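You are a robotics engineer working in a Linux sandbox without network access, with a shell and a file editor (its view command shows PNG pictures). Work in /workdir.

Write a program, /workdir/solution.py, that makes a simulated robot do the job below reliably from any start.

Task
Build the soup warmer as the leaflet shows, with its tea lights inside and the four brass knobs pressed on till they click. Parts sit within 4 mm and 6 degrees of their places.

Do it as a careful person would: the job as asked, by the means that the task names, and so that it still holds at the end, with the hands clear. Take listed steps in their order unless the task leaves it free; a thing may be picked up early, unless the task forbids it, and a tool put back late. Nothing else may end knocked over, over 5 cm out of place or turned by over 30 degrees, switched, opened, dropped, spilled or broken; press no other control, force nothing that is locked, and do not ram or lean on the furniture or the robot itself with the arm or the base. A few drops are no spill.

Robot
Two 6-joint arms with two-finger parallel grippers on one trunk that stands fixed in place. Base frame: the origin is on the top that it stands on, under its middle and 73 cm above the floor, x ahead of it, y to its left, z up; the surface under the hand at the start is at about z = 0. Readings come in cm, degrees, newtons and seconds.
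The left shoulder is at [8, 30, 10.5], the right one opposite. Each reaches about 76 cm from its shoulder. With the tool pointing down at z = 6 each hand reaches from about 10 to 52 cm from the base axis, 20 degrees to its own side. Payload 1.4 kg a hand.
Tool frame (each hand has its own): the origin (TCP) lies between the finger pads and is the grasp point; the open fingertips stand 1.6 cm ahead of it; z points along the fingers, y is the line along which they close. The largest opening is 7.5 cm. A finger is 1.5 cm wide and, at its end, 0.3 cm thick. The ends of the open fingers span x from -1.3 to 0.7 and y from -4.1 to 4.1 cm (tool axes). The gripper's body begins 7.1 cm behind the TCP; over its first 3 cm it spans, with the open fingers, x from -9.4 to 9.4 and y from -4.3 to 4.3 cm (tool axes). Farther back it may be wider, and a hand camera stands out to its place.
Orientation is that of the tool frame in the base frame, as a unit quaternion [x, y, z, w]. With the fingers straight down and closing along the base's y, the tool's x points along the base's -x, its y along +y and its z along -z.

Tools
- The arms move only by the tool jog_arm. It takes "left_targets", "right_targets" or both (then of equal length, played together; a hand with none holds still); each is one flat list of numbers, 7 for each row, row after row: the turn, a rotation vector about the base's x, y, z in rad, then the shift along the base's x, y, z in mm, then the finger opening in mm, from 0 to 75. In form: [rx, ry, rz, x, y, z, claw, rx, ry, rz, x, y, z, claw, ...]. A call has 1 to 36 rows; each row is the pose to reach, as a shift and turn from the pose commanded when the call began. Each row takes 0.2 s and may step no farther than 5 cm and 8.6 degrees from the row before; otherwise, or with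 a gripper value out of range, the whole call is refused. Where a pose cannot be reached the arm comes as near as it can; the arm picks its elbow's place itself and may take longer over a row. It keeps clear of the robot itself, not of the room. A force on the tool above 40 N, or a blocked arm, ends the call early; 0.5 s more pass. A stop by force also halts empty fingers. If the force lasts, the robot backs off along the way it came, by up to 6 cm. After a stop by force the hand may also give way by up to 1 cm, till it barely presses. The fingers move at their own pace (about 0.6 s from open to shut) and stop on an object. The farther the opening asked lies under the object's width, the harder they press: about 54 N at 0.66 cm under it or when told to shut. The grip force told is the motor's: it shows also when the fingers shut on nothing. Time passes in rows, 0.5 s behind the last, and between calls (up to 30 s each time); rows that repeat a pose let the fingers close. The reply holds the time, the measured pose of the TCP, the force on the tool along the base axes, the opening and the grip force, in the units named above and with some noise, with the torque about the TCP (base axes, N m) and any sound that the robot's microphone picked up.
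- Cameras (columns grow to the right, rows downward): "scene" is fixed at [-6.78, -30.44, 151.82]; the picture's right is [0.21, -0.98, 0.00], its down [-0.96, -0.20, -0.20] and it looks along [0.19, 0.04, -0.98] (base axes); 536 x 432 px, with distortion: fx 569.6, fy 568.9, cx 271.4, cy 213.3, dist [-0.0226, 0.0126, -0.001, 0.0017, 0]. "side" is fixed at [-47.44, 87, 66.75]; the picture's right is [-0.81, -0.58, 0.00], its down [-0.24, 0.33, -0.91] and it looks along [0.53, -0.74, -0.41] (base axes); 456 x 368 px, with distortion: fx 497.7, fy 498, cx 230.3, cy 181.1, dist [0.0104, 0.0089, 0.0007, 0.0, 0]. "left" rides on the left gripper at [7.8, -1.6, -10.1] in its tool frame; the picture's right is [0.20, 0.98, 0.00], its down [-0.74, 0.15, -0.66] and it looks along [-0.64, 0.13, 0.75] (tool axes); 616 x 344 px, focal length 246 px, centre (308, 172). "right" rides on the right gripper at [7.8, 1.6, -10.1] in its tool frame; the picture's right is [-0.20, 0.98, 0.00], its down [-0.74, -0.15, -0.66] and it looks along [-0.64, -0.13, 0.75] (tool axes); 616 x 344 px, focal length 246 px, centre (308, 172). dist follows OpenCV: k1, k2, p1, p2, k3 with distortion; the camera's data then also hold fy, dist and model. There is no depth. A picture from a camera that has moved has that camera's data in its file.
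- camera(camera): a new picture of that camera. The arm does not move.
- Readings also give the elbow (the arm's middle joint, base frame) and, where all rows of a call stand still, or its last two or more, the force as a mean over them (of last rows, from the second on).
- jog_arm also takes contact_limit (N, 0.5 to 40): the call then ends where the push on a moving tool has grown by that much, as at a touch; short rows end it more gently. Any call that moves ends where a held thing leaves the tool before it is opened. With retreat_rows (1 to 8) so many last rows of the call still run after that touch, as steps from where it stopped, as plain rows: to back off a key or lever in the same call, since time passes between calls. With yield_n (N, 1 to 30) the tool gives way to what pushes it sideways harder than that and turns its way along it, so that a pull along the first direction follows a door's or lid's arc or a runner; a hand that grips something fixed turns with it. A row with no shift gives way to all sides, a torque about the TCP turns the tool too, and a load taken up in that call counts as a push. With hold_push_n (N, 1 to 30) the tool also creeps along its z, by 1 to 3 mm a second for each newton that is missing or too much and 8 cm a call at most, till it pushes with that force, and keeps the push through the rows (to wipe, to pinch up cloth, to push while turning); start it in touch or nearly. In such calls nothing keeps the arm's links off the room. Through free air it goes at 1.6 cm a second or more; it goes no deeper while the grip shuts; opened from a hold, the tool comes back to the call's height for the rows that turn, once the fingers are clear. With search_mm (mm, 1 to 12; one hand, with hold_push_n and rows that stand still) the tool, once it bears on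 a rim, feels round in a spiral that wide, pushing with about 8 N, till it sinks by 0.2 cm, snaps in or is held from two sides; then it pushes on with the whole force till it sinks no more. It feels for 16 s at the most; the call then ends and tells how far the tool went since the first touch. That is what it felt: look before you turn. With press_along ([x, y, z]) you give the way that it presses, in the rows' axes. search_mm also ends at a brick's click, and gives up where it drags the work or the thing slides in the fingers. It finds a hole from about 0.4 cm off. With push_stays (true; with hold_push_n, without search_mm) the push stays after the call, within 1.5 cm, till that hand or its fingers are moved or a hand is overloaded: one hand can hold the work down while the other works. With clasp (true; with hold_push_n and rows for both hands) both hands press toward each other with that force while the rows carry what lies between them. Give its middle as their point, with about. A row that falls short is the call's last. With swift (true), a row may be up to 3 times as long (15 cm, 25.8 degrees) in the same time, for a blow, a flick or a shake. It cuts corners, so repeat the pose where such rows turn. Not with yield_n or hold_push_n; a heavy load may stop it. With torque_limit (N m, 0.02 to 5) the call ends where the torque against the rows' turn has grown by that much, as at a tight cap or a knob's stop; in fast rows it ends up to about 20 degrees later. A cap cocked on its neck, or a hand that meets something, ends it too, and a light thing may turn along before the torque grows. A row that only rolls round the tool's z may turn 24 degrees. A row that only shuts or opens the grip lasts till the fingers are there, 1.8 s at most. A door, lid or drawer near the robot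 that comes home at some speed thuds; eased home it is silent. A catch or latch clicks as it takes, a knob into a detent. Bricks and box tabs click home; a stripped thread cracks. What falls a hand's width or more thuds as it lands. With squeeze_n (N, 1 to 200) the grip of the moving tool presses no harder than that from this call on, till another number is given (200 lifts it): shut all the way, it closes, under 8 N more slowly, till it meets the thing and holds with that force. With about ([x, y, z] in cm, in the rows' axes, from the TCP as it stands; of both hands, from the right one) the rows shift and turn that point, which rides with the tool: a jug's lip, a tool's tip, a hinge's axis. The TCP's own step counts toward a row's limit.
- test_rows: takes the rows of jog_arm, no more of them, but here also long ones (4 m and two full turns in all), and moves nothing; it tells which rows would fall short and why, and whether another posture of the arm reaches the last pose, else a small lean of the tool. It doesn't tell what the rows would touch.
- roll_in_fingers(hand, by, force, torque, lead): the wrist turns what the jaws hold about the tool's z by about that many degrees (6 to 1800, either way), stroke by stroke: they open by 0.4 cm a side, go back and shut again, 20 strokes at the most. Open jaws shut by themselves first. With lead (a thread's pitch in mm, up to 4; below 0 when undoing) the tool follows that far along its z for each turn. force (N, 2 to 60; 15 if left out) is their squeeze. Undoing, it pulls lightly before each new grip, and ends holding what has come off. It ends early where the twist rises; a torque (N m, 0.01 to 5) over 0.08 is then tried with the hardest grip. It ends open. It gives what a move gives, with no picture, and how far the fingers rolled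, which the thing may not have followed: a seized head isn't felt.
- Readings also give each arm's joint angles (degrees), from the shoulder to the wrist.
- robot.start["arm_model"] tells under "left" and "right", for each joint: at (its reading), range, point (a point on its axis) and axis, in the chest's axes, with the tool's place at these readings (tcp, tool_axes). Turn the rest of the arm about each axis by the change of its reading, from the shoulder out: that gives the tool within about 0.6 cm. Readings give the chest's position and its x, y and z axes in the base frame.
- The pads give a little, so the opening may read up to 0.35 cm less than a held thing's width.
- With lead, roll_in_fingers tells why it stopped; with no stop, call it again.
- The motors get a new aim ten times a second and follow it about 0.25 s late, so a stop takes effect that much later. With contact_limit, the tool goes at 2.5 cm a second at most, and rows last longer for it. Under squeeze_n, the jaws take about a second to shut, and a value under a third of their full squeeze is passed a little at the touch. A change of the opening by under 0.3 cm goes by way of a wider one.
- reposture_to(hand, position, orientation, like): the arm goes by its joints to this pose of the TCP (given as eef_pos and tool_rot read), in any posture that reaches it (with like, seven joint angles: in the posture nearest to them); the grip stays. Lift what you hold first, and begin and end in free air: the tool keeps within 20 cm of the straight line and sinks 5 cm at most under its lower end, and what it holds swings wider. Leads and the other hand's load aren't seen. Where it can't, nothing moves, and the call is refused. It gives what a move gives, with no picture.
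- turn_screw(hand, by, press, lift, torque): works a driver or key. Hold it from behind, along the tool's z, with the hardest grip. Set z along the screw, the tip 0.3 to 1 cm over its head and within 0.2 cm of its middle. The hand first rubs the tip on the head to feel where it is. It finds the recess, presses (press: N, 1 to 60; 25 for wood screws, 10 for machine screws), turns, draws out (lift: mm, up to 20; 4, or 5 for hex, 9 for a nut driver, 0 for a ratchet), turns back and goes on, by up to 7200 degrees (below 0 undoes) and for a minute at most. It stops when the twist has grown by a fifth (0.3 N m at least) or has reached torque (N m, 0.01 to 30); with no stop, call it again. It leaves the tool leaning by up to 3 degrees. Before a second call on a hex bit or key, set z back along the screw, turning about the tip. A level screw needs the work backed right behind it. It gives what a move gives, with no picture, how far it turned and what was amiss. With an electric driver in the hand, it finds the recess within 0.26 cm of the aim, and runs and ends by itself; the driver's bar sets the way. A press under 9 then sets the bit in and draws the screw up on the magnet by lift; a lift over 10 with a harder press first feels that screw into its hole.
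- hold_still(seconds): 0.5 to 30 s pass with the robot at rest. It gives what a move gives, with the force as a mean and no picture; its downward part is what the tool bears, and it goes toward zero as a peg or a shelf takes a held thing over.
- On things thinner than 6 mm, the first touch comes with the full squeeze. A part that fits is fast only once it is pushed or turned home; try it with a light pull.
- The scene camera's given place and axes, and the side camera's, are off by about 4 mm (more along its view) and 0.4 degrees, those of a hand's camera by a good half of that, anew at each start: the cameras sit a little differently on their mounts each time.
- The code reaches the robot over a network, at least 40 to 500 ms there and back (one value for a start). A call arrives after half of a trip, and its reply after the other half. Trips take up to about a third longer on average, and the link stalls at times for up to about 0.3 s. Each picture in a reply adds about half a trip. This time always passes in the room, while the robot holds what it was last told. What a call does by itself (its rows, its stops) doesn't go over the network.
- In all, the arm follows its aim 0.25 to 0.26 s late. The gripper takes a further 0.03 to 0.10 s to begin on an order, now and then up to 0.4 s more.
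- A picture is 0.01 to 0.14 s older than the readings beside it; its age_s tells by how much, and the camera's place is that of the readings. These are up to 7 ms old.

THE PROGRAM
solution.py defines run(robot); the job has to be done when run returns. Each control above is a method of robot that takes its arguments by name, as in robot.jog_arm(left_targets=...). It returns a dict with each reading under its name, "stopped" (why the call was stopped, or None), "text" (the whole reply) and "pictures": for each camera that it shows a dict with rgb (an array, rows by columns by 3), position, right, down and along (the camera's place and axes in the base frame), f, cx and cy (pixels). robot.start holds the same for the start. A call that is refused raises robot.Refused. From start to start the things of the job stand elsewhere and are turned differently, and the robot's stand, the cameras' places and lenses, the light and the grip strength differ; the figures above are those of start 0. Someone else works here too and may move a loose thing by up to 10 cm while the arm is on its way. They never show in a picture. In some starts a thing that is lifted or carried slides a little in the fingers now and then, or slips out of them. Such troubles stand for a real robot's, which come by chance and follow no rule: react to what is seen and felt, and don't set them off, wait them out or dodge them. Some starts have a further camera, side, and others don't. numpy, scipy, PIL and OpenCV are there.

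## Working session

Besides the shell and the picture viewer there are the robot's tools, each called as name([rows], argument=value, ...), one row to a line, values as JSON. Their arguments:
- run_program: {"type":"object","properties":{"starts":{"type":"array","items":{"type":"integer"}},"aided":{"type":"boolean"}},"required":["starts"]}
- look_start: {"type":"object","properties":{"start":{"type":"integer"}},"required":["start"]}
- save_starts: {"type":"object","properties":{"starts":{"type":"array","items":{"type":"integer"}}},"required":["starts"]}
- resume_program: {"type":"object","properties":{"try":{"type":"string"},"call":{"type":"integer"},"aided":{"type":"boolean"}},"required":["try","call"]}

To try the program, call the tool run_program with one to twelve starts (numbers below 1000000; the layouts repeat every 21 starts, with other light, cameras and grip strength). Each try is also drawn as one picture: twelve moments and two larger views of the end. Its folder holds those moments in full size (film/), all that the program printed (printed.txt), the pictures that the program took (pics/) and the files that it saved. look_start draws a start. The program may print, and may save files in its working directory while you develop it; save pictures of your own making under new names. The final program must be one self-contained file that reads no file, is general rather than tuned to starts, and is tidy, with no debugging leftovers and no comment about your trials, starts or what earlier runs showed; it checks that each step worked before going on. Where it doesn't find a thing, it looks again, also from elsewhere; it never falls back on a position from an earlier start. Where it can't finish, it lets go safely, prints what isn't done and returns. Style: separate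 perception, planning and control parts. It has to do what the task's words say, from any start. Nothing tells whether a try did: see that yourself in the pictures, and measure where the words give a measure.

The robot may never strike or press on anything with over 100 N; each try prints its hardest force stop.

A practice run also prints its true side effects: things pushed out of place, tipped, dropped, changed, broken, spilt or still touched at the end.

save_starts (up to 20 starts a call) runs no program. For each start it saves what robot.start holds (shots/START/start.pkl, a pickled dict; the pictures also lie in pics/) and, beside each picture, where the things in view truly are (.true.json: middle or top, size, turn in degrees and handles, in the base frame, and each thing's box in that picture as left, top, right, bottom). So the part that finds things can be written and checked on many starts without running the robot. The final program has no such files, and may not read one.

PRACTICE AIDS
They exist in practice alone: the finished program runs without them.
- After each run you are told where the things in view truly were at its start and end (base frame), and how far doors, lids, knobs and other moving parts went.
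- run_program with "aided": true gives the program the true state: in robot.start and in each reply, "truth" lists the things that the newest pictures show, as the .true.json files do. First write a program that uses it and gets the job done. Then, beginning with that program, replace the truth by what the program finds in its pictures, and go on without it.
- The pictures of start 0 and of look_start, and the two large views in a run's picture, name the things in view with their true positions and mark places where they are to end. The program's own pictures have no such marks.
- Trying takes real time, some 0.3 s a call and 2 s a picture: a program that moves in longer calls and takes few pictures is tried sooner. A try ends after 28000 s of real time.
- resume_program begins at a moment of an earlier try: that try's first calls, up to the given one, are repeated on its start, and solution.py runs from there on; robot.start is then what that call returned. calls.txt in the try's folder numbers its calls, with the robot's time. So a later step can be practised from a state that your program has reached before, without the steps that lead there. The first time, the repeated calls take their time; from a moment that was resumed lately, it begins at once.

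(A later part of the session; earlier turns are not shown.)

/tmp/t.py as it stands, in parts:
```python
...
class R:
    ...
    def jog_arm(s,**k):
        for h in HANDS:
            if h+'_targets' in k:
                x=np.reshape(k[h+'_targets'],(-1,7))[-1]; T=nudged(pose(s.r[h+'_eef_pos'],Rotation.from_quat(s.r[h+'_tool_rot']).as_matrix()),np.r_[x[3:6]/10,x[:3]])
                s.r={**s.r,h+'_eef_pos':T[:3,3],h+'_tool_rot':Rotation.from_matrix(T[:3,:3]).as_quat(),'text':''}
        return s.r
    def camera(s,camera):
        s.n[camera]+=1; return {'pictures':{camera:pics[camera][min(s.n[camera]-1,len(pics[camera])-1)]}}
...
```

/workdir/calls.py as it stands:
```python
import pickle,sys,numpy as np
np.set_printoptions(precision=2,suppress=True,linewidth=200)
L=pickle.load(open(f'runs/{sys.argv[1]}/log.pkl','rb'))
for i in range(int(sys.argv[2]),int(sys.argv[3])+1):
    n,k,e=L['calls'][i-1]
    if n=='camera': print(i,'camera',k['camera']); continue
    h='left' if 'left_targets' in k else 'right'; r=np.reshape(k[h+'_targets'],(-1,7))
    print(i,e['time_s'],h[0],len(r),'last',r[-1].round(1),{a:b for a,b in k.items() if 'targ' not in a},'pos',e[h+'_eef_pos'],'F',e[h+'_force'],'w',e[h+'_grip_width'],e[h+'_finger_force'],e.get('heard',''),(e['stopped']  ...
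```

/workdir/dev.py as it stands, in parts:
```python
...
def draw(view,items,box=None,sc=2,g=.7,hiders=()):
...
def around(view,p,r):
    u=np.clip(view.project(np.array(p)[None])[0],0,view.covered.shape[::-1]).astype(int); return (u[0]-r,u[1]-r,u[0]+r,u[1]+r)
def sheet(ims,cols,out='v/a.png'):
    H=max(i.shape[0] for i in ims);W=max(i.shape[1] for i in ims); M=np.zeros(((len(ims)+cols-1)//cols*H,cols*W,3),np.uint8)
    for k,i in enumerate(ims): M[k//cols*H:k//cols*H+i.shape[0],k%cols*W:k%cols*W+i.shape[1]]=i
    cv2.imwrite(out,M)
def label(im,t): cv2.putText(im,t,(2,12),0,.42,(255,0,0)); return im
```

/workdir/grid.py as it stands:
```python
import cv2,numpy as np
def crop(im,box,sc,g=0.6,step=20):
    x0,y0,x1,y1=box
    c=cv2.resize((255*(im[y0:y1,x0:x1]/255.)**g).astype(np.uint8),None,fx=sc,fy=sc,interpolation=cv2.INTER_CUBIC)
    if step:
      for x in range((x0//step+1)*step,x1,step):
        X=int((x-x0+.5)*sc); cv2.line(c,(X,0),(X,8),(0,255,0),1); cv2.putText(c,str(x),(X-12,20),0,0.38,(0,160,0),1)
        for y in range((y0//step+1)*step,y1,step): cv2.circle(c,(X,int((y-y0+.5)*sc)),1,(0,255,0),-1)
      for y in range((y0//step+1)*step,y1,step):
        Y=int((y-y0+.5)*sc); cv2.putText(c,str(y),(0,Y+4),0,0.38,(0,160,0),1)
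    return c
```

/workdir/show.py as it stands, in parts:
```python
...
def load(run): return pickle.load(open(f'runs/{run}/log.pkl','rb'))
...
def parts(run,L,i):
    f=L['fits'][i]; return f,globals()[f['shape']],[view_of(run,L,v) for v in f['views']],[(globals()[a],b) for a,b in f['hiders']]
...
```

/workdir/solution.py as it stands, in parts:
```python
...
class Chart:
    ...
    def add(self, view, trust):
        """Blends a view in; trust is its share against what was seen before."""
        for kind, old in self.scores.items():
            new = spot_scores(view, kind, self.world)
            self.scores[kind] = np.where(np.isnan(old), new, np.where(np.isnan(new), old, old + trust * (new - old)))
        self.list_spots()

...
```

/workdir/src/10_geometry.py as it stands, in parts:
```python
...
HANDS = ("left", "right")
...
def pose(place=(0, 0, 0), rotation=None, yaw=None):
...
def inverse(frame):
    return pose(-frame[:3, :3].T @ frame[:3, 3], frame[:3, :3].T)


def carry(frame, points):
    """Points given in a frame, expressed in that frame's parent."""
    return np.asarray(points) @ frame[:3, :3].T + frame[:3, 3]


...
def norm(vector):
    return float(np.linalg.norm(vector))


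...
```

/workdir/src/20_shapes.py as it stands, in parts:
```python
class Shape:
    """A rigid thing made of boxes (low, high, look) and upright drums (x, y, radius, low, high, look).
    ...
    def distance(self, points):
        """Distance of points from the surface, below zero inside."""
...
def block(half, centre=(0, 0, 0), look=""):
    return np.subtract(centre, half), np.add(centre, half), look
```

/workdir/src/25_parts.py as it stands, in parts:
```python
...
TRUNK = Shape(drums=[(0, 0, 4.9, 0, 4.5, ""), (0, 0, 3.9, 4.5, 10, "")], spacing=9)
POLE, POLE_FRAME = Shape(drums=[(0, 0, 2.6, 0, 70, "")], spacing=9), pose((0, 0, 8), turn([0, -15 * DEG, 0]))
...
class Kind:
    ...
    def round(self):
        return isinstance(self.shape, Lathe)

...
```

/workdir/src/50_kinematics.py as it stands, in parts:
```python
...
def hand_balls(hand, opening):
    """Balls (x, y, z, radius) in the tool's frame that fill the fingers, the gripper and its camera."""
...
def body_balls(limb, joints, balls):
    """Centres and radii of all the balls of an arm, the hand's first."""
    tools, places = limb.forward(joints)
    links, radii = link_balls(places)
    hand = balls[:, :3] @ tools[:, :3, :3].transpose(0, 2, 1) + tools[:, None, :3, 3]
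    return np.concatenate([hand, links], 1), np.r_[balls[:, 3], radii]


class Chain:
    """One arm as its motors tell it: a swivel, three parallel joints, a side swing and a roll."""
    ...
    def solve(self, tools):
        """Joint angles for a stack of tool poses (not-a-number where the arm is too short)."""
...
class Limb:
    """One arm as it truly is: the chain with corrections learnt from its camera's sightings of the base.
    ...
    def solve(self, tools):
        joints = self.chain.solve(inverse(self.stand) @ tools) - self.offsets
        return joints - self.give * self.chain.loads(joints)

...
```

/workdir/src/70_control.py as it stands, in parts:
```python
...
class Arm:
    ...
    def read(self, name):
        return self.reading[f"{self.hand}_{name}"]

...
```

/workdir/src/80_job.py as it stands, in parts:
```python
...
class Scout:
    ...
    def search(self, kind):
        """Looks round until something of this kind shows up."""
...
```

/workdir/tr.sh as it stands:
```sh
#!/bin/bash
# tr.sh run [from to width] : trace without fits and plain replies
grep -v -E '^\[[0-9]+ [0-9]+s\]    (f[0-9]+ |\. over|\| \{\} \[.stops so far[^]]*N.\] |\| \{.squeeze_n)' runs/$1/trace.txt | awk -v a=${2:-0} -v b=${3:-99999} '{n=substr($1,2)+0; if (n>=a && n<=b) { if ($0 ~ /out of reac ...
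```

View /workdir/v/a.png

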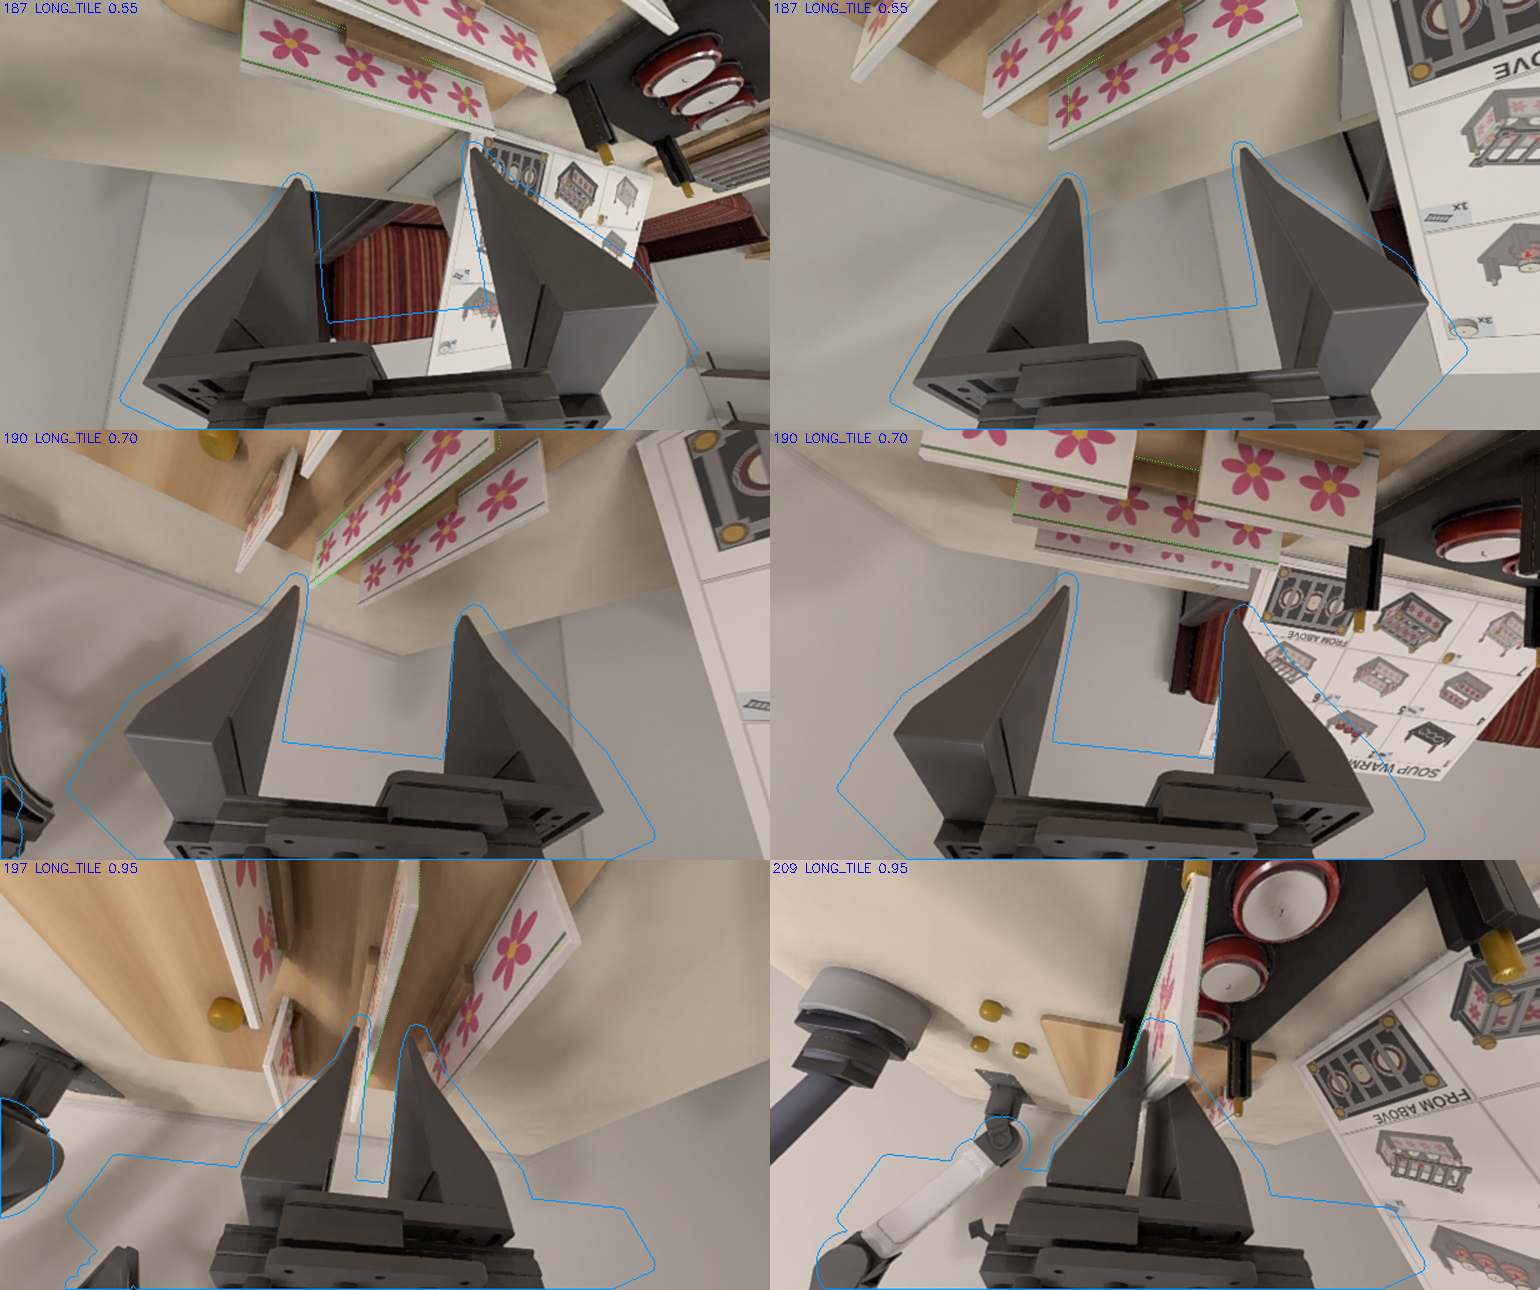

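```bash
cd /workdir && ./tr.sh 011_start4 105 116 170; python3 calls.py 011_start4 110 115 | cut -c1-200; ./tr.sh 011_start0 98 112 170; ./tr.sh 011_start0 155 162 170; echo; ./tr.sh 011_start2 120 260 130 | head -30
```

```text
[108] . in [-0.2 0.3 -0.5 0.1 0.2 -0.1] -0.5
[111] . left [-0.6 -0.4 -0.1 -0.2 -0.1 0. ]
[111] -> truth [32.9, -10.0, 2.7] y-141.0 T0 truth [33.0, -10.0, 4.8] y-90.0 T0
[111] examine cup[12.6 18.4 0.8]T0 right
 REACH 113 the arm would meet the other arm; short by 2.5 cm and 3.0 degrees
[113] TROUBLE the right arm found no way to a place
[113] -> truth [12.5, 18.0, 0.9] y-144.0 T0 cup[12.6 18.4 0.8]T0
[113] recover
 REACH 114 the arm would meet the other arm; short by 0.4 cm and 0.0 degrees
[114] examine cup[12.6 18.4 0.8]T0 right
 REACH 115 the arm would meet the other arm; short by 0.8 cm and 7.0 degrees
[115] TROUBLE the right arm found no way to a place
[115] -> truth [12.5, 18.0, 0.9] y-144.0 T0 cup[12.6 18.4 0.8]T0
[115] recover
 REACH 116 the arm would meet the other arm; short by 0.6 cm and 0.0 degrees
[116] examine cup[12.6 18.4 0.8]T0 right
110 252.9 r 5 last [-0.  -0.  -0.   0.4 -1.1 40.1 56. ] {} pos [32.52, -8.4, 7.8] F [-0.2, -0.1, -1.3] w 5.64 0.2  
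111 camera right
112 257.4 r 10 last [  0.5  -0.6  -0.3  46.1 144.9 182.9  75. ] {} pos [37.13, 6.09, 26.36] F [4.2, 6.1, 6.3] w 7.49 0.1  
113 260.3 r 13 last [  -0.3    0.4    0.7 -266.2  128.  -182.3   75. ] {} pos [15.61, 18.41, 11.25] F [0.1, -1.6, -0.6] w 7.49 0.0  
114 261.3 r 4 last [-0.   0.   0.  -1.2 -0.8 34.8 75. ] {} pos [15.61, 18.38, 11.26] F [-0.2, -1.5, -0.6] w 7.49 0.2  
115 263.3 r 9 last [ -0.1  -0.    0.8 -40.9   6.1 -31.8  75. ] {} pos [15.6, 18.38, 11.26] F [-0.9, -0.4, -0.1] w 7.49 0.1  
[103] -> truth [3.2, 11.3, 0.9] y-143.0 T0 cup[2.2 10.4 0.9]T0r+0.02
[103] pick right cup[2.2 10.4 0.9]T0r c1.7 ->2 [30.8 -16.6 2.6]T0 pitch5
 REACH 104 the arm would meet the other arm; short by 0.6 cm and 5.0 degrees
[104] TROUBLE the right arm found no way to a place
[104] recover
 REACH 105 the arm would meet the other arm; short by 1.0 cm and 0.0 degrees
[105] pick right cup[2.2 10.4 0.9]T0r c1.7 ->2 [30.8 -16.6 2.6]T0 pitch5
[105] TROUBLE the right arm found no way to a place
[105] recover
 REACH 106 the arm would meet the other arm; short by 0.5 cm and 0.0 degrees
[106] pick right cup[2.2 10.4 0.9]T0r c1.9 ->2 [30.8 -16.6 2.6]T0 pitch0
 REACH 107 the arm would meet the other arm; short by 0.7 cm and 2.0 degrees
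[109] TROUBLE the right arm found no way to a place
[109] recover
[110] examine cup[2.2 10.4 0.9]T0r left
 REACH 155 the arm would meet the other arm; short by 0.5 cm and 2.0 degrees
[159] examine cup[2.1 10.4 0.9]T0r right
 REACH 160 the arm would meet the other arm; short by 0.6 cm and 2.0 degrees
[161] TROUBLE the right arm found no way to a place
[161] -> truth [3.2, 11.3, 0.9] y-143.0 T0 cup[2.1 10.4 0.9]T0r-0.03
[161] recover
 REACH 162 the arm would meet the other arm; short by 0.6 cm and 0.0 degrees
[162] Traceback (most recent call last):

[132] . in [-0.7 1.7 4.7 0.3 0.9 0. ] 0.02
[147] . in [-1.4 1.2 4.8 -0.3 0.2 -0. ] 0.03
[168] . in [-2.3 -0.5 4.5 -0.4 0.7 0.1] 0.0
[179] . in [0.7 1.7 4.3 0.1 0.3 -0. ] -0.02
[191] . in [-3.6 0.8 5.2 -0.8 -0.1 -0.1] 0.07
[203] . in [-0.1 0.4 4.2 -0.3 0.4 -0.2] -0.03
[215] . in [-9.6 -4.2 7.3 -1.8 1.2 0. ] 0.28
[227] . in [2.4 -0. 4.5 -0.7 0.6 0.2] 0.0
[239] . in [0. -0.7 4.6 -0.1 1.2 -0.1] 0.01
[250] . in [-1.6 3.6 4.8 -0.4 0.6 -0.4] 0.03
[250] TROUBLE a cup does not go into its seat
[250] -> truth [32.2, -3.9, 3.2] y125.0 T0 truth [32.3, 2.2, 4.8] y-87.0 T0
[250] recover
[251] set_down
```

```bash
cd /workdir && awk '{n=substr($1,2)+0; if (n>=100 && n<=135) print}' runs/011_start2/trace.txt | sed -E 's/ +/ /g' | cut -c1-120 | head -24; cat > t_self.py <<'E'
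exec(open('dev.py').read())
import re
for run in sorted(glob.glob('runs/011*')):
    L=pickle.load(open(run+'/log.pkl','rb')); S=L['start']; limbs={h:Limb(h,Chain(S['arm_model'][h],np.array(S['chest position']))) for h in HANDS}; last=-9
    for i,(n,k,e) in enumerate(L['calls']):
        m=re.search(r'(left|right) hand out of reach.*?row \d+: ([^;]*);',e['text'])
        if not m: continue
        if i-last<25: continue
        last=i; h=m[1]; o=HANDS[h=='left']; B={}
        for a in HANDS:
            q=limbs[a].chain.solve(pose(e[a+'_eef_pos'],Rotation.from_quat(e[a+'_tool_rot']).as_matrix())); B[a]=body_balls(limbs[a],q,hand_balls(a,e[a+'_grip_width']))
        c,r=B[h][0][0],B[h][1]; c2,r2=B[o][0][0],B[o][1]; D=np.linalg.norm(c[:,None]-c2[None],axis=2)-r[:,None]-r2; a,b=np.unravel_index(D.argmin(),D.shape)
        t=TRUNK.distance(c)-r; p=POLE.distance(carry(inverse(POLE_FRAME),c))-r; N=len(c)
        print(run[9:],i+1,h[0],m[2][15:],f'other {D.min():.1f} ({a-N},{b-len(c2)}) trunk {t.min():.1f} ({t.argmin()-N}) pole {p.min():.1f} ({p.argmin()-N})',e[h+'_eef_pos'])
E
python3 t_self.py
```

```text
[101 213s] f48 CUP sup 0.64 n125 d0.9 at [31.94 7.81 2.83] T0 moved [-0.1 -0.1 -0.1 -0.2 0.4 0. ]
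[101 213s] f49 CUP sup 0.63 n122 d1.6 at [31.9 7.87 2.9 ] T1 moved [-0.5 0.5 0.6 0.3 0.3 0. ]
[101 213s] f50 BASE sup 0.84 n195 d0.2 at [32.14 1.88 0.01] T0 moved [ 0. -0.3 0.1 0.2 0.1 -0.1]
[101 213s] . in [-0.5 0. 1.5 0.4 0.1 0.4] -0.3
[104 216s] f51 BASE sup 0.89 n224 d0.2 at [32.09 1.86 -0. ] T0 moved [-0.5 -0.2 -0. 0.1 0.2 -0. ]
[104 216s] f52 CUP sup 0.90 n187 d0.7 at [31.87 7.91 2.7 ] T0 moved [-0.2 0.6 0.5 0.2 0.2 -0. ]
[104 216s] . left [-0.2 0.6 0.5 0.2 0.2 -0. ]
[104 216s] -> truth [32.0, 8.2, 2.7] y-104.0 T0 truth [32.3, 2.2, 4.8] y-87.0 T0
[104 216s] examine cup[36.6 51.1 0.8]T0 left
[109 226s] f53 BOARD sup 0.83 n25 d1.2 at [32.81 30.12 -0.01] T0 moved [-2.3 -0.4 -0.1 -0. 0. 0.1]
[109 226s] f54 BOARD sup 0.00 n0 d4.3 at [ 33.15 -30.68 -0. ] T0 moved [0. 0. 0. 0. 0. 0.]
[109 226s] f55 CUP sup 0.83 n374 d0.2 at [36.21 51.09 0.81] T0 moved [-3.9 -0.1 -0.4 -0. 0. 0. ]
[109 226s] -> truth [36.2, 51.4, 0.9] y-147.0 T0 cup[36.2 51.1 0.9]T0l-0.04
[109 226s] pick left cup[36.2 51.1 0.9]T0l c1.5 ->1 [32.3 -4.1 2.6]T0 pitch10
[111 233s] f56 CUP sup 0.83 n187 d0.5 at [36.26 51.07 0.75] T0 moved [ 0.6 -0.2 -0.6 -0.2 -0.1 0. ]
[117 239s] | {'squeeze_n': 30} [] [-0.2, -1.0, 0.2] 4.69 28.4
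[119 240s] f57 CUP sup 0.63 n121 d1.0 at [36.27 50.88 4.38] T1 moved [ 0.8 0.5 0.8 0. -0. -0. ]
[119 240s] f58 CUP sup 0.45 n116 d2.4 at [36.32 50.84 4.69] T2 moved [ 1.3 0.2 3.9 -0.5 1.5 -0. ]
[119 240s] seat 1
[122 247s] f59 CUP sup 0.76 n122 d0.9 at [32.25 -4.09 4.72] T1 moved [ 0.2 -0.1 0. 0.2 -0.8 -0. ]
[122 247s] f60 CUP sup 0.77 n123 d1.4 at [32.26 -4.1 4.71] T1 moved [ 0.3 -0.2 -0.1 0.1 -0.8 -0. ]
[122 247s] f61 BASE sup 0.91 n187 d0.4 at [32.08 1.79 0.05] T0 moved [-0.2 -0.7 0.5 -0.1 0.2 -0.2]
[127 250s] f62 CUP sup 0.75 n123 d0.9 at [32.11 -4.33 3.52] T0 moved [ 0.2 -0.1 -0.1 0. -0.2 0. ]
[127 250s] f63 CUP sup 0.74 n123 d1.5 at [32.13 -4.35 3.5 ] T0 moved [ 0.3 -0.2 -0.3 -0.1 -0.3 0. ]
start0 104 r eet the other arm other 4.0 (-35,-9) trunk 5.1 (-80) pole 4.8 (-40) [4.89, 11.8, 10.89]
start0 142 r eet the other arm other 4.6 (-2,-7) trunk 4.2 (-46) pole 4.8 (-40) [4.1, 12.14, 7.85]
start4 113 r eet the other arm other 2.5 (-42,-10) trunk 9.0 (-13) pole 9.3 (-13) [15.61, 18.41, 11.25]
start8 201 l eet the robot's body other 20.9 (-2,-7) trunk 2.8 (-44) pole 3.4 (-38) [-1.35, 11.5, 6.61]
start8 226 l eet the robot's body other 20.8 (-1,-7) trunk 3.7 (-48) pole 3.1 (-40) [-1.51, 11.95, 8.14]
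start8 251 l eet the robot's body other 20.8 (-1,-7) trunk 4.0 (-46) pole 3.2 (-40) [-1.49, 12.02, 8.41]
start8 276 l eet the robot's body other 20.8 (-1,-7) trunk 4.4 (-46) pole 3.5 (-40) [-1.61, 12.3, 8.8]
start8 301 l eet the robot's body other 20.8 (-1,-7) trunk 3.9 (-46) pole 3.1 (-42) [-1.58, 12.0, 8.41]
start8 327 l eet the robot's body other 20.8 (-1,-7) trunk 3.9 (-58) pole 2.4 (-42) [-1.64, 11.72, 8.9]
start8 352 l eet the robot's body other 20.7 (-1,-7) trunk 3.8 (-58) pole 2.4 (-42) [-1.55, 11.73, 8.66]
start8 377 l eet the robot's body other 20.8 (-1,-7) trunk 3.8 (-58) pole 2.5 (-42) [-1.48, 11.73, 8.53]
start8 402 l eet the robot's body other 20.6 (-1,-7) trunk 3.9 (-48) pole 3.1 (-42) [-1.36, 11.99, 8.44]
start8 427 l eet the robot's body other 20.7 (-1,-7) trunk 3.8 (-48) pole 3.2 (-42) [-1.4, 11.95, 8.23]
start8 452 l eet the robot's body other 20.8 (-1,-7) trunk 3.8 (-48) pole 3.2 (-40) [-1.55, 12.01, 8.03]
start8 486 l eet the robot's body other 20.9 (-1,-7) trunk 3.7 (-58) pole 2.6 (-42) [-1.53, 11.87, 8.25]
start8 511 l eet the robot's body other 20.8 (-2,-7) trunk 3.8 (-48) pole 3.5 (-40) [-1.39, 12.34, 7.86]
start8 536 l eet the robot's body other 20.9 (-1,-7) trunk 3.8 (-48) pole 2.9 (-42) [-1.83, 11.89, 8.16]
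start8 561 l eet the robot's body other 20.5 (-1,-7) trunk 3.8 (-46) pole 3.0 (-40) [-1.31, 11.85, 8.46]
start8 587 l eet the robot's body other 20.7 (-1,-7) trunk 3.9 (-48) pole 3.2 (-42) [-1.41, 12.03, 8.33]
start8 612 l eet the robot's body other 20.6 (-1,-7) trunk 4.0 (-46) pole 3.2 (-40) [-1.66, 12.12, 8.51]
start8 637 l eet the robot's body other 20.6 (-1,-7) trunk 3.9 (-56) pole 3.0 (-42) [-1.36, 11.89, 8.6]
start8 662 l eet the robot's body other 20.8 (-1,-7) trunk 3.7 (-58) pole 2.6 (-42) [-1.45, 11.82, 8.23]
start8 687 l eet the robot's body other 20.7 (-1,-7) trunk 3.5 (-48) pole 2.7 (-42) [-1.36, 11.81, 7.88]
start8 712 l eet the robot's body other 21.2 (-1,-7) trunk 3.4 (-42) pole 1.6 (-34) [-1.76, 11.46, 6.11]
start8 747 l eet the robot's body other 21.0 (-1,-7) trunk 3.8 (-42) pole 1.5 (-34) [-1.82, 11.3, 6.91]
start8 775 l eet the robot's body other 20.2 (-2,-7) trunk 2.8 (-36) pole 3.4 (-20) [-1.76, 11.26, 5.68]
start8 813 l eet the robot's body other 21.2 (-1,-7) trunk 3.7 (-42) pole 1.7 (-34) [-1.73, 11.5, 6.46]
start8 838 l eet the robot's body other 21.0 (-1,-7) trunk 3.6 (-42) pole 1.4 (-34) [-1.74, 11.21, 6.49]
start8 863 l eet the robot's body other 21.1 (-1,-7) trunk 3.9 (-42) pole 1.5 (-34) [-1.98, 11.29, 6.98]
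start8 888 l eet the robot's body other 20.1 (-2,-7) trunk 2.8 (-36) pole 3.4 (-20) [-1.63, 11.27, 6.07]
start8 917 r eet the other arm other 2.2 (-2,-7) trunk 5.5 (-91) pole 5.4 (-13) [6.79, 11.04, 7.02]
```

```bash
cd /workdir && cat t_probe.py | head -30; ls runs/00[24567]*/ | head -40 | tr '\n' ' '; grep -h -i -m3 "short" runs/00[4567]*/printed.txt | cut -c1-500 | head; ls exp old
```

```text
exec(open('dev.py').read()); import re
model,out=pickle.load(open('runs/008_start2/probe.pkl','rb')); limbs={h:Limb(h,Chain(model[h],np.array([0,0,10.5]))) for h in HANDS}
OK=[];BAD=[]
def seg(c,a,e): t=np.clip(((c-a[:,None])*(e-a)[:,None]).sum(2)/((e-a)**2).sum(1)[:,None],0,1); return np.linalg.norm(c-a[:,None]-t[...,None]*(e-a)[:,None],axis=2)
def feats(h,Q):
    b=hand_balls(h,7.5); C,r=body_balls(limbs[h],Q,b); N=len(b); f=np.tile(limbs[h].chain.foot,(len(Q),1)); c=C[:,:N]; r=r[:N]; o={}
    D={'col':seg(c,f,f+UP*5),'sh':np.linalg.norm(c-C[:,N:N+1],axis=2),'up':seg(c,C[:,N+1],C[:,N+5]),'plate':Shape([((-3.5,-10.2,0),(3.7,10.2,.5),'')],spacing=9).distance((c-f[:,None]).reshape(-1,3)).reshape(len(Q),-1),'trunk':TRUNK.distance(c.reshape(-1,3)).reshape(len(Q),-1)}
    G={'tip':b[:,2]>-2,'root':(b[:,2]<=-2)&(b[:,2]>-7),'body':(b[:,2]<-7)&(b[:,0]<1),'cam':(b[:,2]<-7)&(b[:,0]>8)}
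    for k,d in D.items():
        for g,m in G.items(): o[g+'-'+k]=(d-r)[:,m].min(1)
    return list(o),np.array(list(o.values())).T
for n,(h,Q,text) in enumerate(out):
    m=re.search(r'\(row (\d+): ([^;]*); short by ([\d.]+)',text); k=int(m[1])-1 if m else 36
    if m and 'body' not in m[2]: continue
    keys,F=feats(h,Q)
    if k>14: OK.append(F[12:k-1].min(0))
    if 12<k<36: BAD.append(F[k])
OK=np.array(OK);BAD=np.array(BAD); left=np.ones(len(BAD),bool); print(len(OK),len(BAD))
for i,k in enumerate(keys): print(k,np.sort(OK[:,i])[[0,1,2,4,8,16]],(BAD[:,i]<np.sort(OK[:,i])[2]).sum())
for it in range(8):
    th=np.sort(OK,0)[4]; gain=((BAD<th)&left[:,None]).sum(0); i=gain.argmax(); left&=BAD[:,i]>=th[i]; print(keys[i],round(th[i],2),gain[i],left.sum())
runs/002_start1/: pics  runs/004_start2/: calls.txt film film.png pics printed.txt solution.py  runs/005_start2/: calls.txt film film.png pics printed.txt solution.py  runs/006_start2/: calls.txt film film.png log.pkl pics printed.txt solution.py  runs/007_start1/: calls.txt film film.png fr.pkl log.pkl pics printed.txt solution.py  runs/007_start4/: calls.txt left hand out of reach, approached as far as the arm can: row 2 (row 2: joint 4 at its end (1 is at the shoulder); short by 1.3 cm and 0.0 degrees)
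right hand out of reach, approached as far as the arm can: row 2 (row 2: joint 4 at its end (1 is at the shoulder); short by 2.5 cm and 0.0 degrees)
[{'name': 'warmer base', 'centre': [32.3, 2.2, 4.8], 'size': [23.0, 14.0, 9.6], 'yaw': -87.0, 'tilt': 0, 'foot_top_z': [0.0, 9.6]}, {'name': 'candle cup', 'centre': [21.7, 40.4, 1.8], 'size': [4.8, 4.8, 1.7], 'yaw': 83.0, 'tilt': 0, 'foot_top_z': [0.9, 2.6]}, {'name': 'tea light', 'centre': [25.4, 33.1, 1.8], 'size': [3.8, 3.8, 1.7], 'yaw': 68.0, 'tilt': 0, 'foot_top_z': [0.9, 2.6]}, {'name': 'candle cup', 'centre': [36.2, 51.4, 0.9], 'size': [4.8, 4.8, 1.7], 'yaw': -147.0, 'tilt': 0, 'foot_top_
left hand out of reach, approached as far as the arm can: row 1 (row 1: joint 4 at its end (1 is at the shoulder); short by 1.0 cm and 1.0 degrees)
left hand out of reach, approached as far as the arm can: row 4 (row 4: joint 4 at its end (1 is at the shoulder); short by 2.6 cm and 0.0 degrees)
left hand out of reach, approached as far as the arm can: row 1 (row 1: joint 4 at its end (1 is at the shoulder); short by 0.7 cm and 3.0 degrees)
  | left hand out of reach, approached as far as the arm can: row 1 (row 1: joint 4 at its end (1 is at the shoulder); short by 0.4 cm and 0.0 degrees)
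  | left hand out of reach, approached as far as the arm can: row 6 (row 6: the arm would meet the robot's body; short by 0.1 cm and 3.0 degrees)
  | right hand out of reach, approached as far as the arm can: row 10 (row 10: the arm would meet the robot's body; short by 2.9 cm and 4.0 degrees)
  | right hand out of reach, approached as far as the arm can: row 7 (row 7: the arm would meet the robot's body; short by 0.5 cm and 8.0 degrees)
exp:
e2.py
e3.py
fric.npy
lib0.py
lib1.py

old:
dev_base.py
dev_cal.py
dev_cal2.py
dev_fit.py
dev_fr.py
dev_grate.py
dev_knobs.py
dev_shape.py
dev_top.py
kin.py
```

```bash
cd /workdir && grep -n "def run" -A32 runs/008_start2/solution.py | tail -40 | cut -c1-220; python3 - <<'E'
import pickle,re
model,out=pickle.load(open('runs/008_start2/probe.pkl','rb')); print(len(out))
seen=set()
for h,Q,t in out:
    k=re.sub(r'[\d.]+','#',t)
    if k not in seen and len(seen)<4: seen.add(k); print(t[:400])
E
```

```text
682:def run(robot):
683-    st=robot.start; out=[]; rng=np.random.default_rng(int(st['left_eef_pos'][0]*100))
684-    for n in range(260):
685-        h=HANDS[n%2]; ch=Chain(st['arm_model'][h],np.array([0,0,10.5])); T0=pose(st[h+'_eef_pos'],Rotation.from_quat(st[h+'_tool_rot']).as_matrix()); q0=ch.solve(T0)[0]
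686-        while True:
687-            if n%5==4: a=rng.uniform(-1.6,1.6); p=rng.uniform(5,12)*np.array([math.cos(a),math.sin(a),0])+UP*rng.uniform(1.5,8)
688-            else: a=rng.uniform(-1.9,1.9); p=ch.foot+rng.uniform(6,14)*np.array([math.cos(a),math.sin(a),0])+UP*rng.uniform(1.5,10)
689-            T=pose(p,tool_rotation(rng.uniform(-3.14,3.14),rng.uniform(-35,30)*DEG)); q=ch.solve(T)[0]
690-            if ch.margin(q)[0]<.03: continue
691-            qm=ch.solve(shifted(T,unit((p-(ch.foot if n%5<4 else [-5,-ch.foot[1]/5,0]))*(1,1,0))*12+UP*2))[0]
692-            if ch.margin(qm)[0]>.03: break
693-        Q=np.vstack([np.linspace(q0,qm,13)[1:],np.linspace(qm,q,25)[1:]])
694-        rows=[float(x) for T in ch.forward(Q)[0] for x in np.r_[gap(T0,T)[3:],10*gap(T0,T)[:3],75]]
695-        try: r=robot.test_rows(**{h+'_targets':rows})
696-        except robot.Refused as e: print('refused',e); continue
697-        out.append((h,Q,r['text']))
698-        if n<5: print(r['text'][:500],list(r))
699-    pickle.dump((st['arm_model'],out),open('probe.pkl','wb'))
260
left hand would fall short: row 20, 21, 22, 23, 24, 25, 26, 27, 28, 29, 30, 31, 32, 33, 34, 35, 36 (row 20: the arm would meet the robot's body; short by 0.6 cm and 0.0 degrees; no clear posture reaches the last pose from here)
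right hand would fall short: row 26, 27, 28, 29, 30, 31, 32, 33, 34, 35, 36 (row 26: the arm would meet the robot's body; short by 0.8 cm and 0.0 degrees; no clear posture reaches the last pose from here)
left hand would fall short: row 21, 22, 23, 24, 25, 26, 27, 28, 29, 30, 31, 32, 33, 34, 35, 36 (row 21: the arm would meet the robot's body; short by 0.8 cm and 0.0 degrees; no clear posture reaches the last pose from here; it does with the tool turned by [4.0, 29.0, 6.0] degrees about the base axes)
right hand would fall short: row 36 (row 36: the arm would meet the robot's body; short by 0.7 cm and 0.0 degrees; no clear posture reaches the last pose from here; it does with the tool turned by [-9.0, 12.0, 0.0] degrees about the base axes)
```

```bash
cd /workdir && python3 calls.py 011_start2 123 147 | sed -E 's/ +/ /g; s/last \[ ?-?0\. -?0\. -?0\./[/' | cut -c1-110; grep -E "^\[(132|203|239) .*CUP" runs/011_start2/trace.txt | cut -c1-60
```

```text
123 248.1 l 1 [ -0.5 -1.6 -11.7 0. ] {} pos [32.85, -3.52, 4.89] F [-4.1, 6.0, -0.9] w 4.69 29.2 
124 248.9 l 1 [ -1.5 -0.5 -1. 0. ] {} pos [32.56, -3.72, 4.92] F [4.4, -4.7, 1.1] w 4.69 29.7 
125 249.6 l 1 [ 1.4 1.5 -1.3 0. ] {} pos [32.56, -3.49, 4.63] F [3.6, -2.6, 0.9] w 4.69 28.5 
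126 250.4 l 1 [ 1.4 -0.8 1.6 0. ] {} pos [32.58, -3.66, 4.73] F [-1.3, 1.8, -2.4] w 4.69 29.2 
127 camera left
128 251.4 l 1 [ 1.8 2. -0.5 0. ] {} pos [32.75, -3.56, 4.74] F [0.3, -1.4, 1.3] w 4.69 28.9 
129 252.2 l 1 [ 0.1 1. -0.6 0. ] {} pos [32.76, -3.44, 4.71] F [2.6, -2.8, 0.5] w 4.69 28.8 
130 253.9 l 6 [ -0.1 -0.4 -9.3 0. ] {} pos [32.73, -3.45, 4.34] F [2.0, -1.2, 2.8] w 4.69 28.3 
131 255.3 l 4 [ 0.2 -0.3 -5.6 0. ] {} pos [32.74, -3.44, 4.32] F [2.6, -4.9, 6.4] w 4.69 28.7 
132 camera left
133 256.2 l 1 [ 1.1 0.1 4.1 0. ] {} pos [32.73, -3.44, 4.3] F [-5.1, 4.9, 0.7] w 4.69 29.0 
134 257.0 l 1 [ 1.2 0.1 4.3 0. ] {} pos [32.92, -3.3, 4.43] F [-6.2, 7.4, -1.6] w 4.69 28.8 
135 257.7 l 1 [ -0.7 -1.3 3. 0. ] {} pos [33.02, -3.41, 4.48] F [5.7, -6.2, 1.2] w 4.69 29.0 
136 258.5 l 1 [ -1.7 -0.2 2.5 0. ] {} pos [32.94, -3.48, 4.42] F [-0.2, 0.9, -1.2] w 4.69 28.6 
137 camera left
138 259.4 l 1 [ -2.2 -0.7 3.6 0. ] {} pos [32.8, -3.54, 4.59] F [1.9, -1.5, -0.6] w 4.69 28.5 
139 260.2 l 1 [ -0.8 -0.1 1.9 0. ] {} pos [32.72, -3.47, 4.67] F [0.2, -0.5, -1.3] w 4.69 29.1 
140 camera left
141 261.1 l 1 [ -0. -0.8 0.3 0. ] {} pos [32.64, -3.62, 4.83] F [0.6, 0.4, -0.6] w 4.69 29.0 
142 261.9 l 1 [ 0.8 0.7 -1.3 0. ] {} pos [32.7, -3.56, 4.84] F [1.3, -3.5, 1.9] w 4.69 29.0 
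143 262.6 l 1 [ 0.2 0.1 -1.4 0. ] {} pos [32.69, -3.56, 4.83] F [0.5, -1.3, -0.5] w 4.69 29.4 
144 263.4 l 1 [ 0.3 0.1 -1.3 0. ] {} pos [32.66, -3.59, 4.83] F [-0.7, 0.5, -0.9] w 4.69 28.8 
145 265.2 l 6 [ 0.5 0.3 -10.3 0. ] {} pos [32.75, -3.56, 4.38] F [-0.1, 0.3, 3.4] w 4.69 28.5 
146 266.5 l 4 [ -0.4 -0. -5.8 0. ] {} pos [32.76, -3.57, 4.35] F [-0.1, -0.6, 5.1] w 4.69 28.8 
147 camera left
[132 255s]    f65 CUP sup 0.76 n122 d0.9 at [32.25 -4.15  3.
[132 255s]    f66 CUP sup 0.76 n119 d1.7 at [32.2  -4.1   3.
[203 310s]    f104 CUP sup 0.75 n122 d0.9 at [32.28 -4.15  3
[203 310s]    f105 CUP sup 0.73 n118 d1.7 at [32.25 -4.12  3
[239 340s]    f122 CUP sup 0.76 n122 d0.9 at [32.47 -4.07  3
[239 340s]    f123 CUP sup 0.75 n119 d1.6 at [32.43 -4.03  3
```

```bash
cd /workdir && cat > t_v.py <<'E'
exec(open('show.py').read())
run=sys.argv[1]; L=load(run); ims=[]
for a in sys.argv[2:]:
    f,S,V,H=parts(run,L,int(a)); F=f['F'][0]; v=V[0]
    b=[x for x in L['fits'][int(a):] if x['shape']=='BASE'][0]['F'][0]
    rings=Shape([block((.1,.1,.1))],rims=[(x,0,r,z,1,'') for x in (-6,0,6) for r,z in ((2.55,2.2),)])
    ims.append(label(draw(v,[],around(v,F[:3,3],110),3.2,.45),a)); ims.append(label(draw(v,[(S,F),(rings,b)],around(v,F[:3,3],110),3.2,.6),a))
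sheet(ims,2)
E
python3 t_v.py 011_start2 62 104
```

```text
(no output)
```

View /workdir/v/a.png

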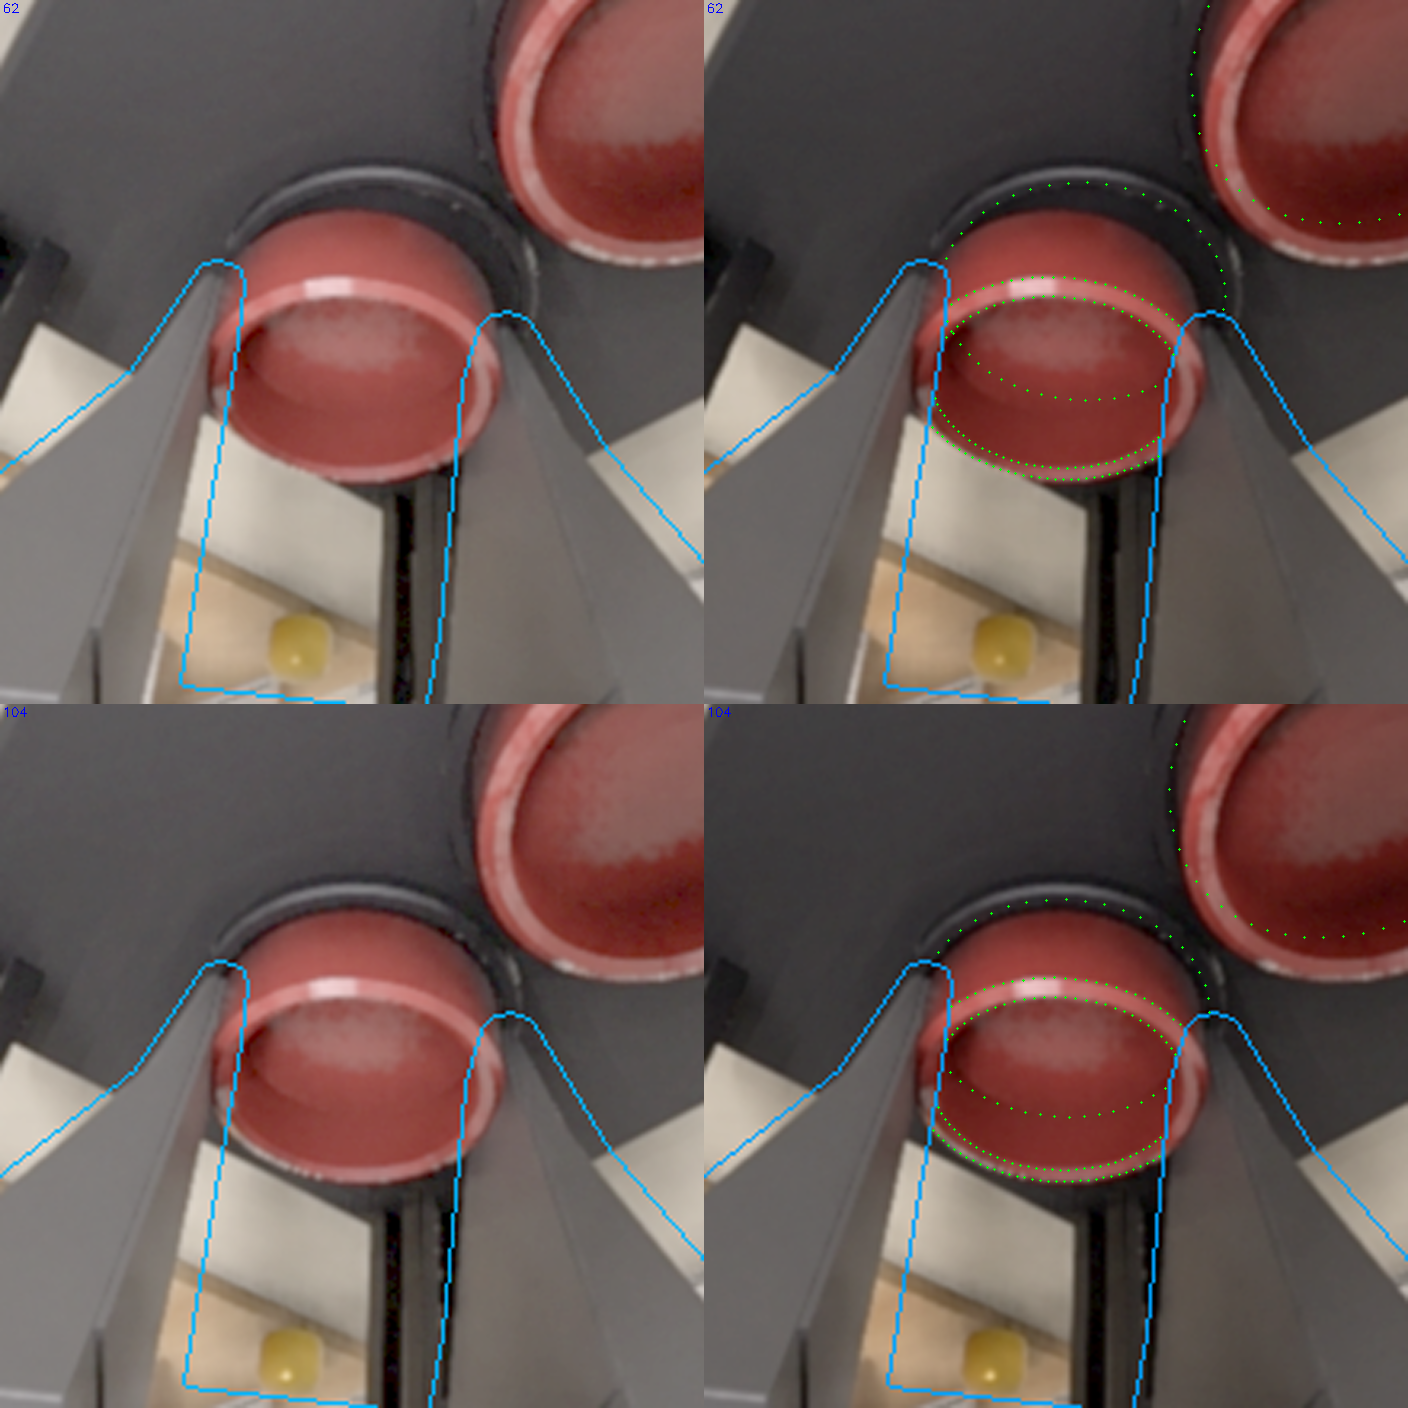

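```bash
cd /workdir && cat > t_held.py <<'E'
exec(open('show.py').read())
for run in sorted(glob.glob(f'runs/{sys.argv[1]}*')):
    L=load(run[5:]); last=None
    for i,f in enumerate(L['fits']):
        if f.get('axes') is not None and f['reach']==5 and f['shape'] in sys.argv[2:]:
            tool=f['axes']; F=f['F'][0]; tips=carry(inverse(F)@tool,[(0.95,0,1.3),(.5,0,1.6),(-.4,0,1.45)])
            if last is None or f['n']-last>30: print(run[9:],f['n'],f['shape'],'tips',tips[1],'low',tips[:,2].min().round(2),'sup',round(f['F'][1],2))
            last=f['n']
E
python3 t_held.py 011 CUP | head -30; python3 calls.py 011_start2 110 118 | sed -E 's/ +/ /g; s/last \[ ?-?0\. -?0\. -?0\./[/' | cut -c1-110
```

```text
start0 54 CUP tips [-0.36  0.04 -0.31] low -0.31 sup 0.71
start1 51 CUP tips [-0.23  0.01 -0.14] low -0.14 sup 0.67
start1 135 CUP tips [-0.48  0.01 -0.2 ] low -0.22 sup 0.87
start10 55 CUP tips [-0.35  0.02 -0.22] low -0.22 sup 0.78
start12 52 CUP tips [-0.2  -0.03 -0.22] low -0.22 sup 0.79
start13 53 CUP tips [-0.25  0.09 -0.34] low -0.34 sup 0.65
start13 177 CUP tips [-0.27  0.15 -0.26] low -0.26 sup 0.7
start2 61 CUP tips [-0.41  0.   -0.31] low -0.31 sup 0.65
start3 53 CUP tips [-0.3  -0.02 -0.26] low -0.26 sup 0.85
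start4 62 CUP tips [-0.13  0.05 -0.19] low -0.19 sup 0.64
start5 58 CUP tips [-0.29 -0.   -0.31] low -0.31 sup 0.48
start8 57 CUP tips [-0.3   0.09 -0.47] low -0.47 sup 0.53
110 232.6 l 9 last [-0.1 0.1 -0.9 -0. 13.4 -5.6 68. ] {} pos [35.93, 51.46, 5.92] F [-4.6, -4.3, -0.4] w 6.84 
111 camera left
112 233.5 l 1 [ 1.1 -2.2 -8.7 68. ] {} pos [36.05, 51.33, 5.19] F [0.8, 0.0, 1.2] w 6.84 0.0 
113 234.9 l 4 [ -0.2 -1. -29.4 68. ] {} pos [36.08, 51.33, 2.25] F [-3.2, -2.4, 0.5] w 6.84 0.1 
114 235.7 l 1 [ -0.5 -1. -2. 68. ] {} pos [35.97, 51.32, 2.07] F [3.5, 3.0, -0.5] w 6.84 0.1 
115 236.4 l 1 [ 0.6 -0.9 -0.2 68. ] {} pos [36.11, 51.13, 2.04] F [-0.2, 1.1, -0.1] w 6.84 0.1 
116 237.2 l 1 [ -0.8 1. 0.1 68. ] {} pos [35.95, 51.04, 1.77] F [1.4, 0.5, 0.3] w 6.84 0.0 
117 238.7 l 1 [ 0. 0. 0. 0.] {'squeeze_n': 30} pos [35.93, 51.04, 1.68] F [-0.2, -1.0, 0.2] w 4.69 28.4 
118 240.4 l 5 [ 0.1 0.1 40. 0. ] {} pos [35.93, 50.93, 5.23] F [-0.3, -0.2, -3.5] w 4.69 28.2 
```

```bash
cd /workdir && sed -n '128,134p' runs/011_start2/calls.txt | cut -c1-150; cat > solution.py <<'E'
def run(robot):
    def say(r): print(r['time_s'],r['left_eef_pos'],r['left_force'],r['left_grip_width'],[l for l in r['text'].split('\n') if not l.startswith(('time','left_','right_','chest','left joints','right joints'))],[t['centre'] for t in robot.camera(camera='left').get('truth',[]) if 'cup' in t['name']])
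    z=[0,0,0,0,0,0,0]
    say(robot.jog_arm(left_targets=z))
    for dx,dy in ((0,0),(2.5,0),(0,-2.5),(-2,2),(3,3)):
        if dx or dy:
            robot.jog_arm(left_targets=[0,0,0,0,0,7,0, 0,0,0,0,0,14,0]); robot.jog_arm(left_targets=[0,0,0,dx,dy,0,0]*2); say(robot.jog_arm(left_targets=[0,0,0,0,0,-7,0, 0,0,0,0,0,-12,0]))
        say(robot.jog_arm(left_targets=z*3,hold_push_n=6,search_mm=4,press_along=[0,0,-1]))
    print(robot.test_rows(left_targets=[0,0,0,0,0,50,0])['text'])
E
```

```text
128 251.4 s jog_arm
129 252.2 s jog_arm
130 253.9 s jog_arm
131 255.3 s jog_arm
132 255.3 s camera
133 256.2 s jog_arm
134 257.0 s jog_arm
```

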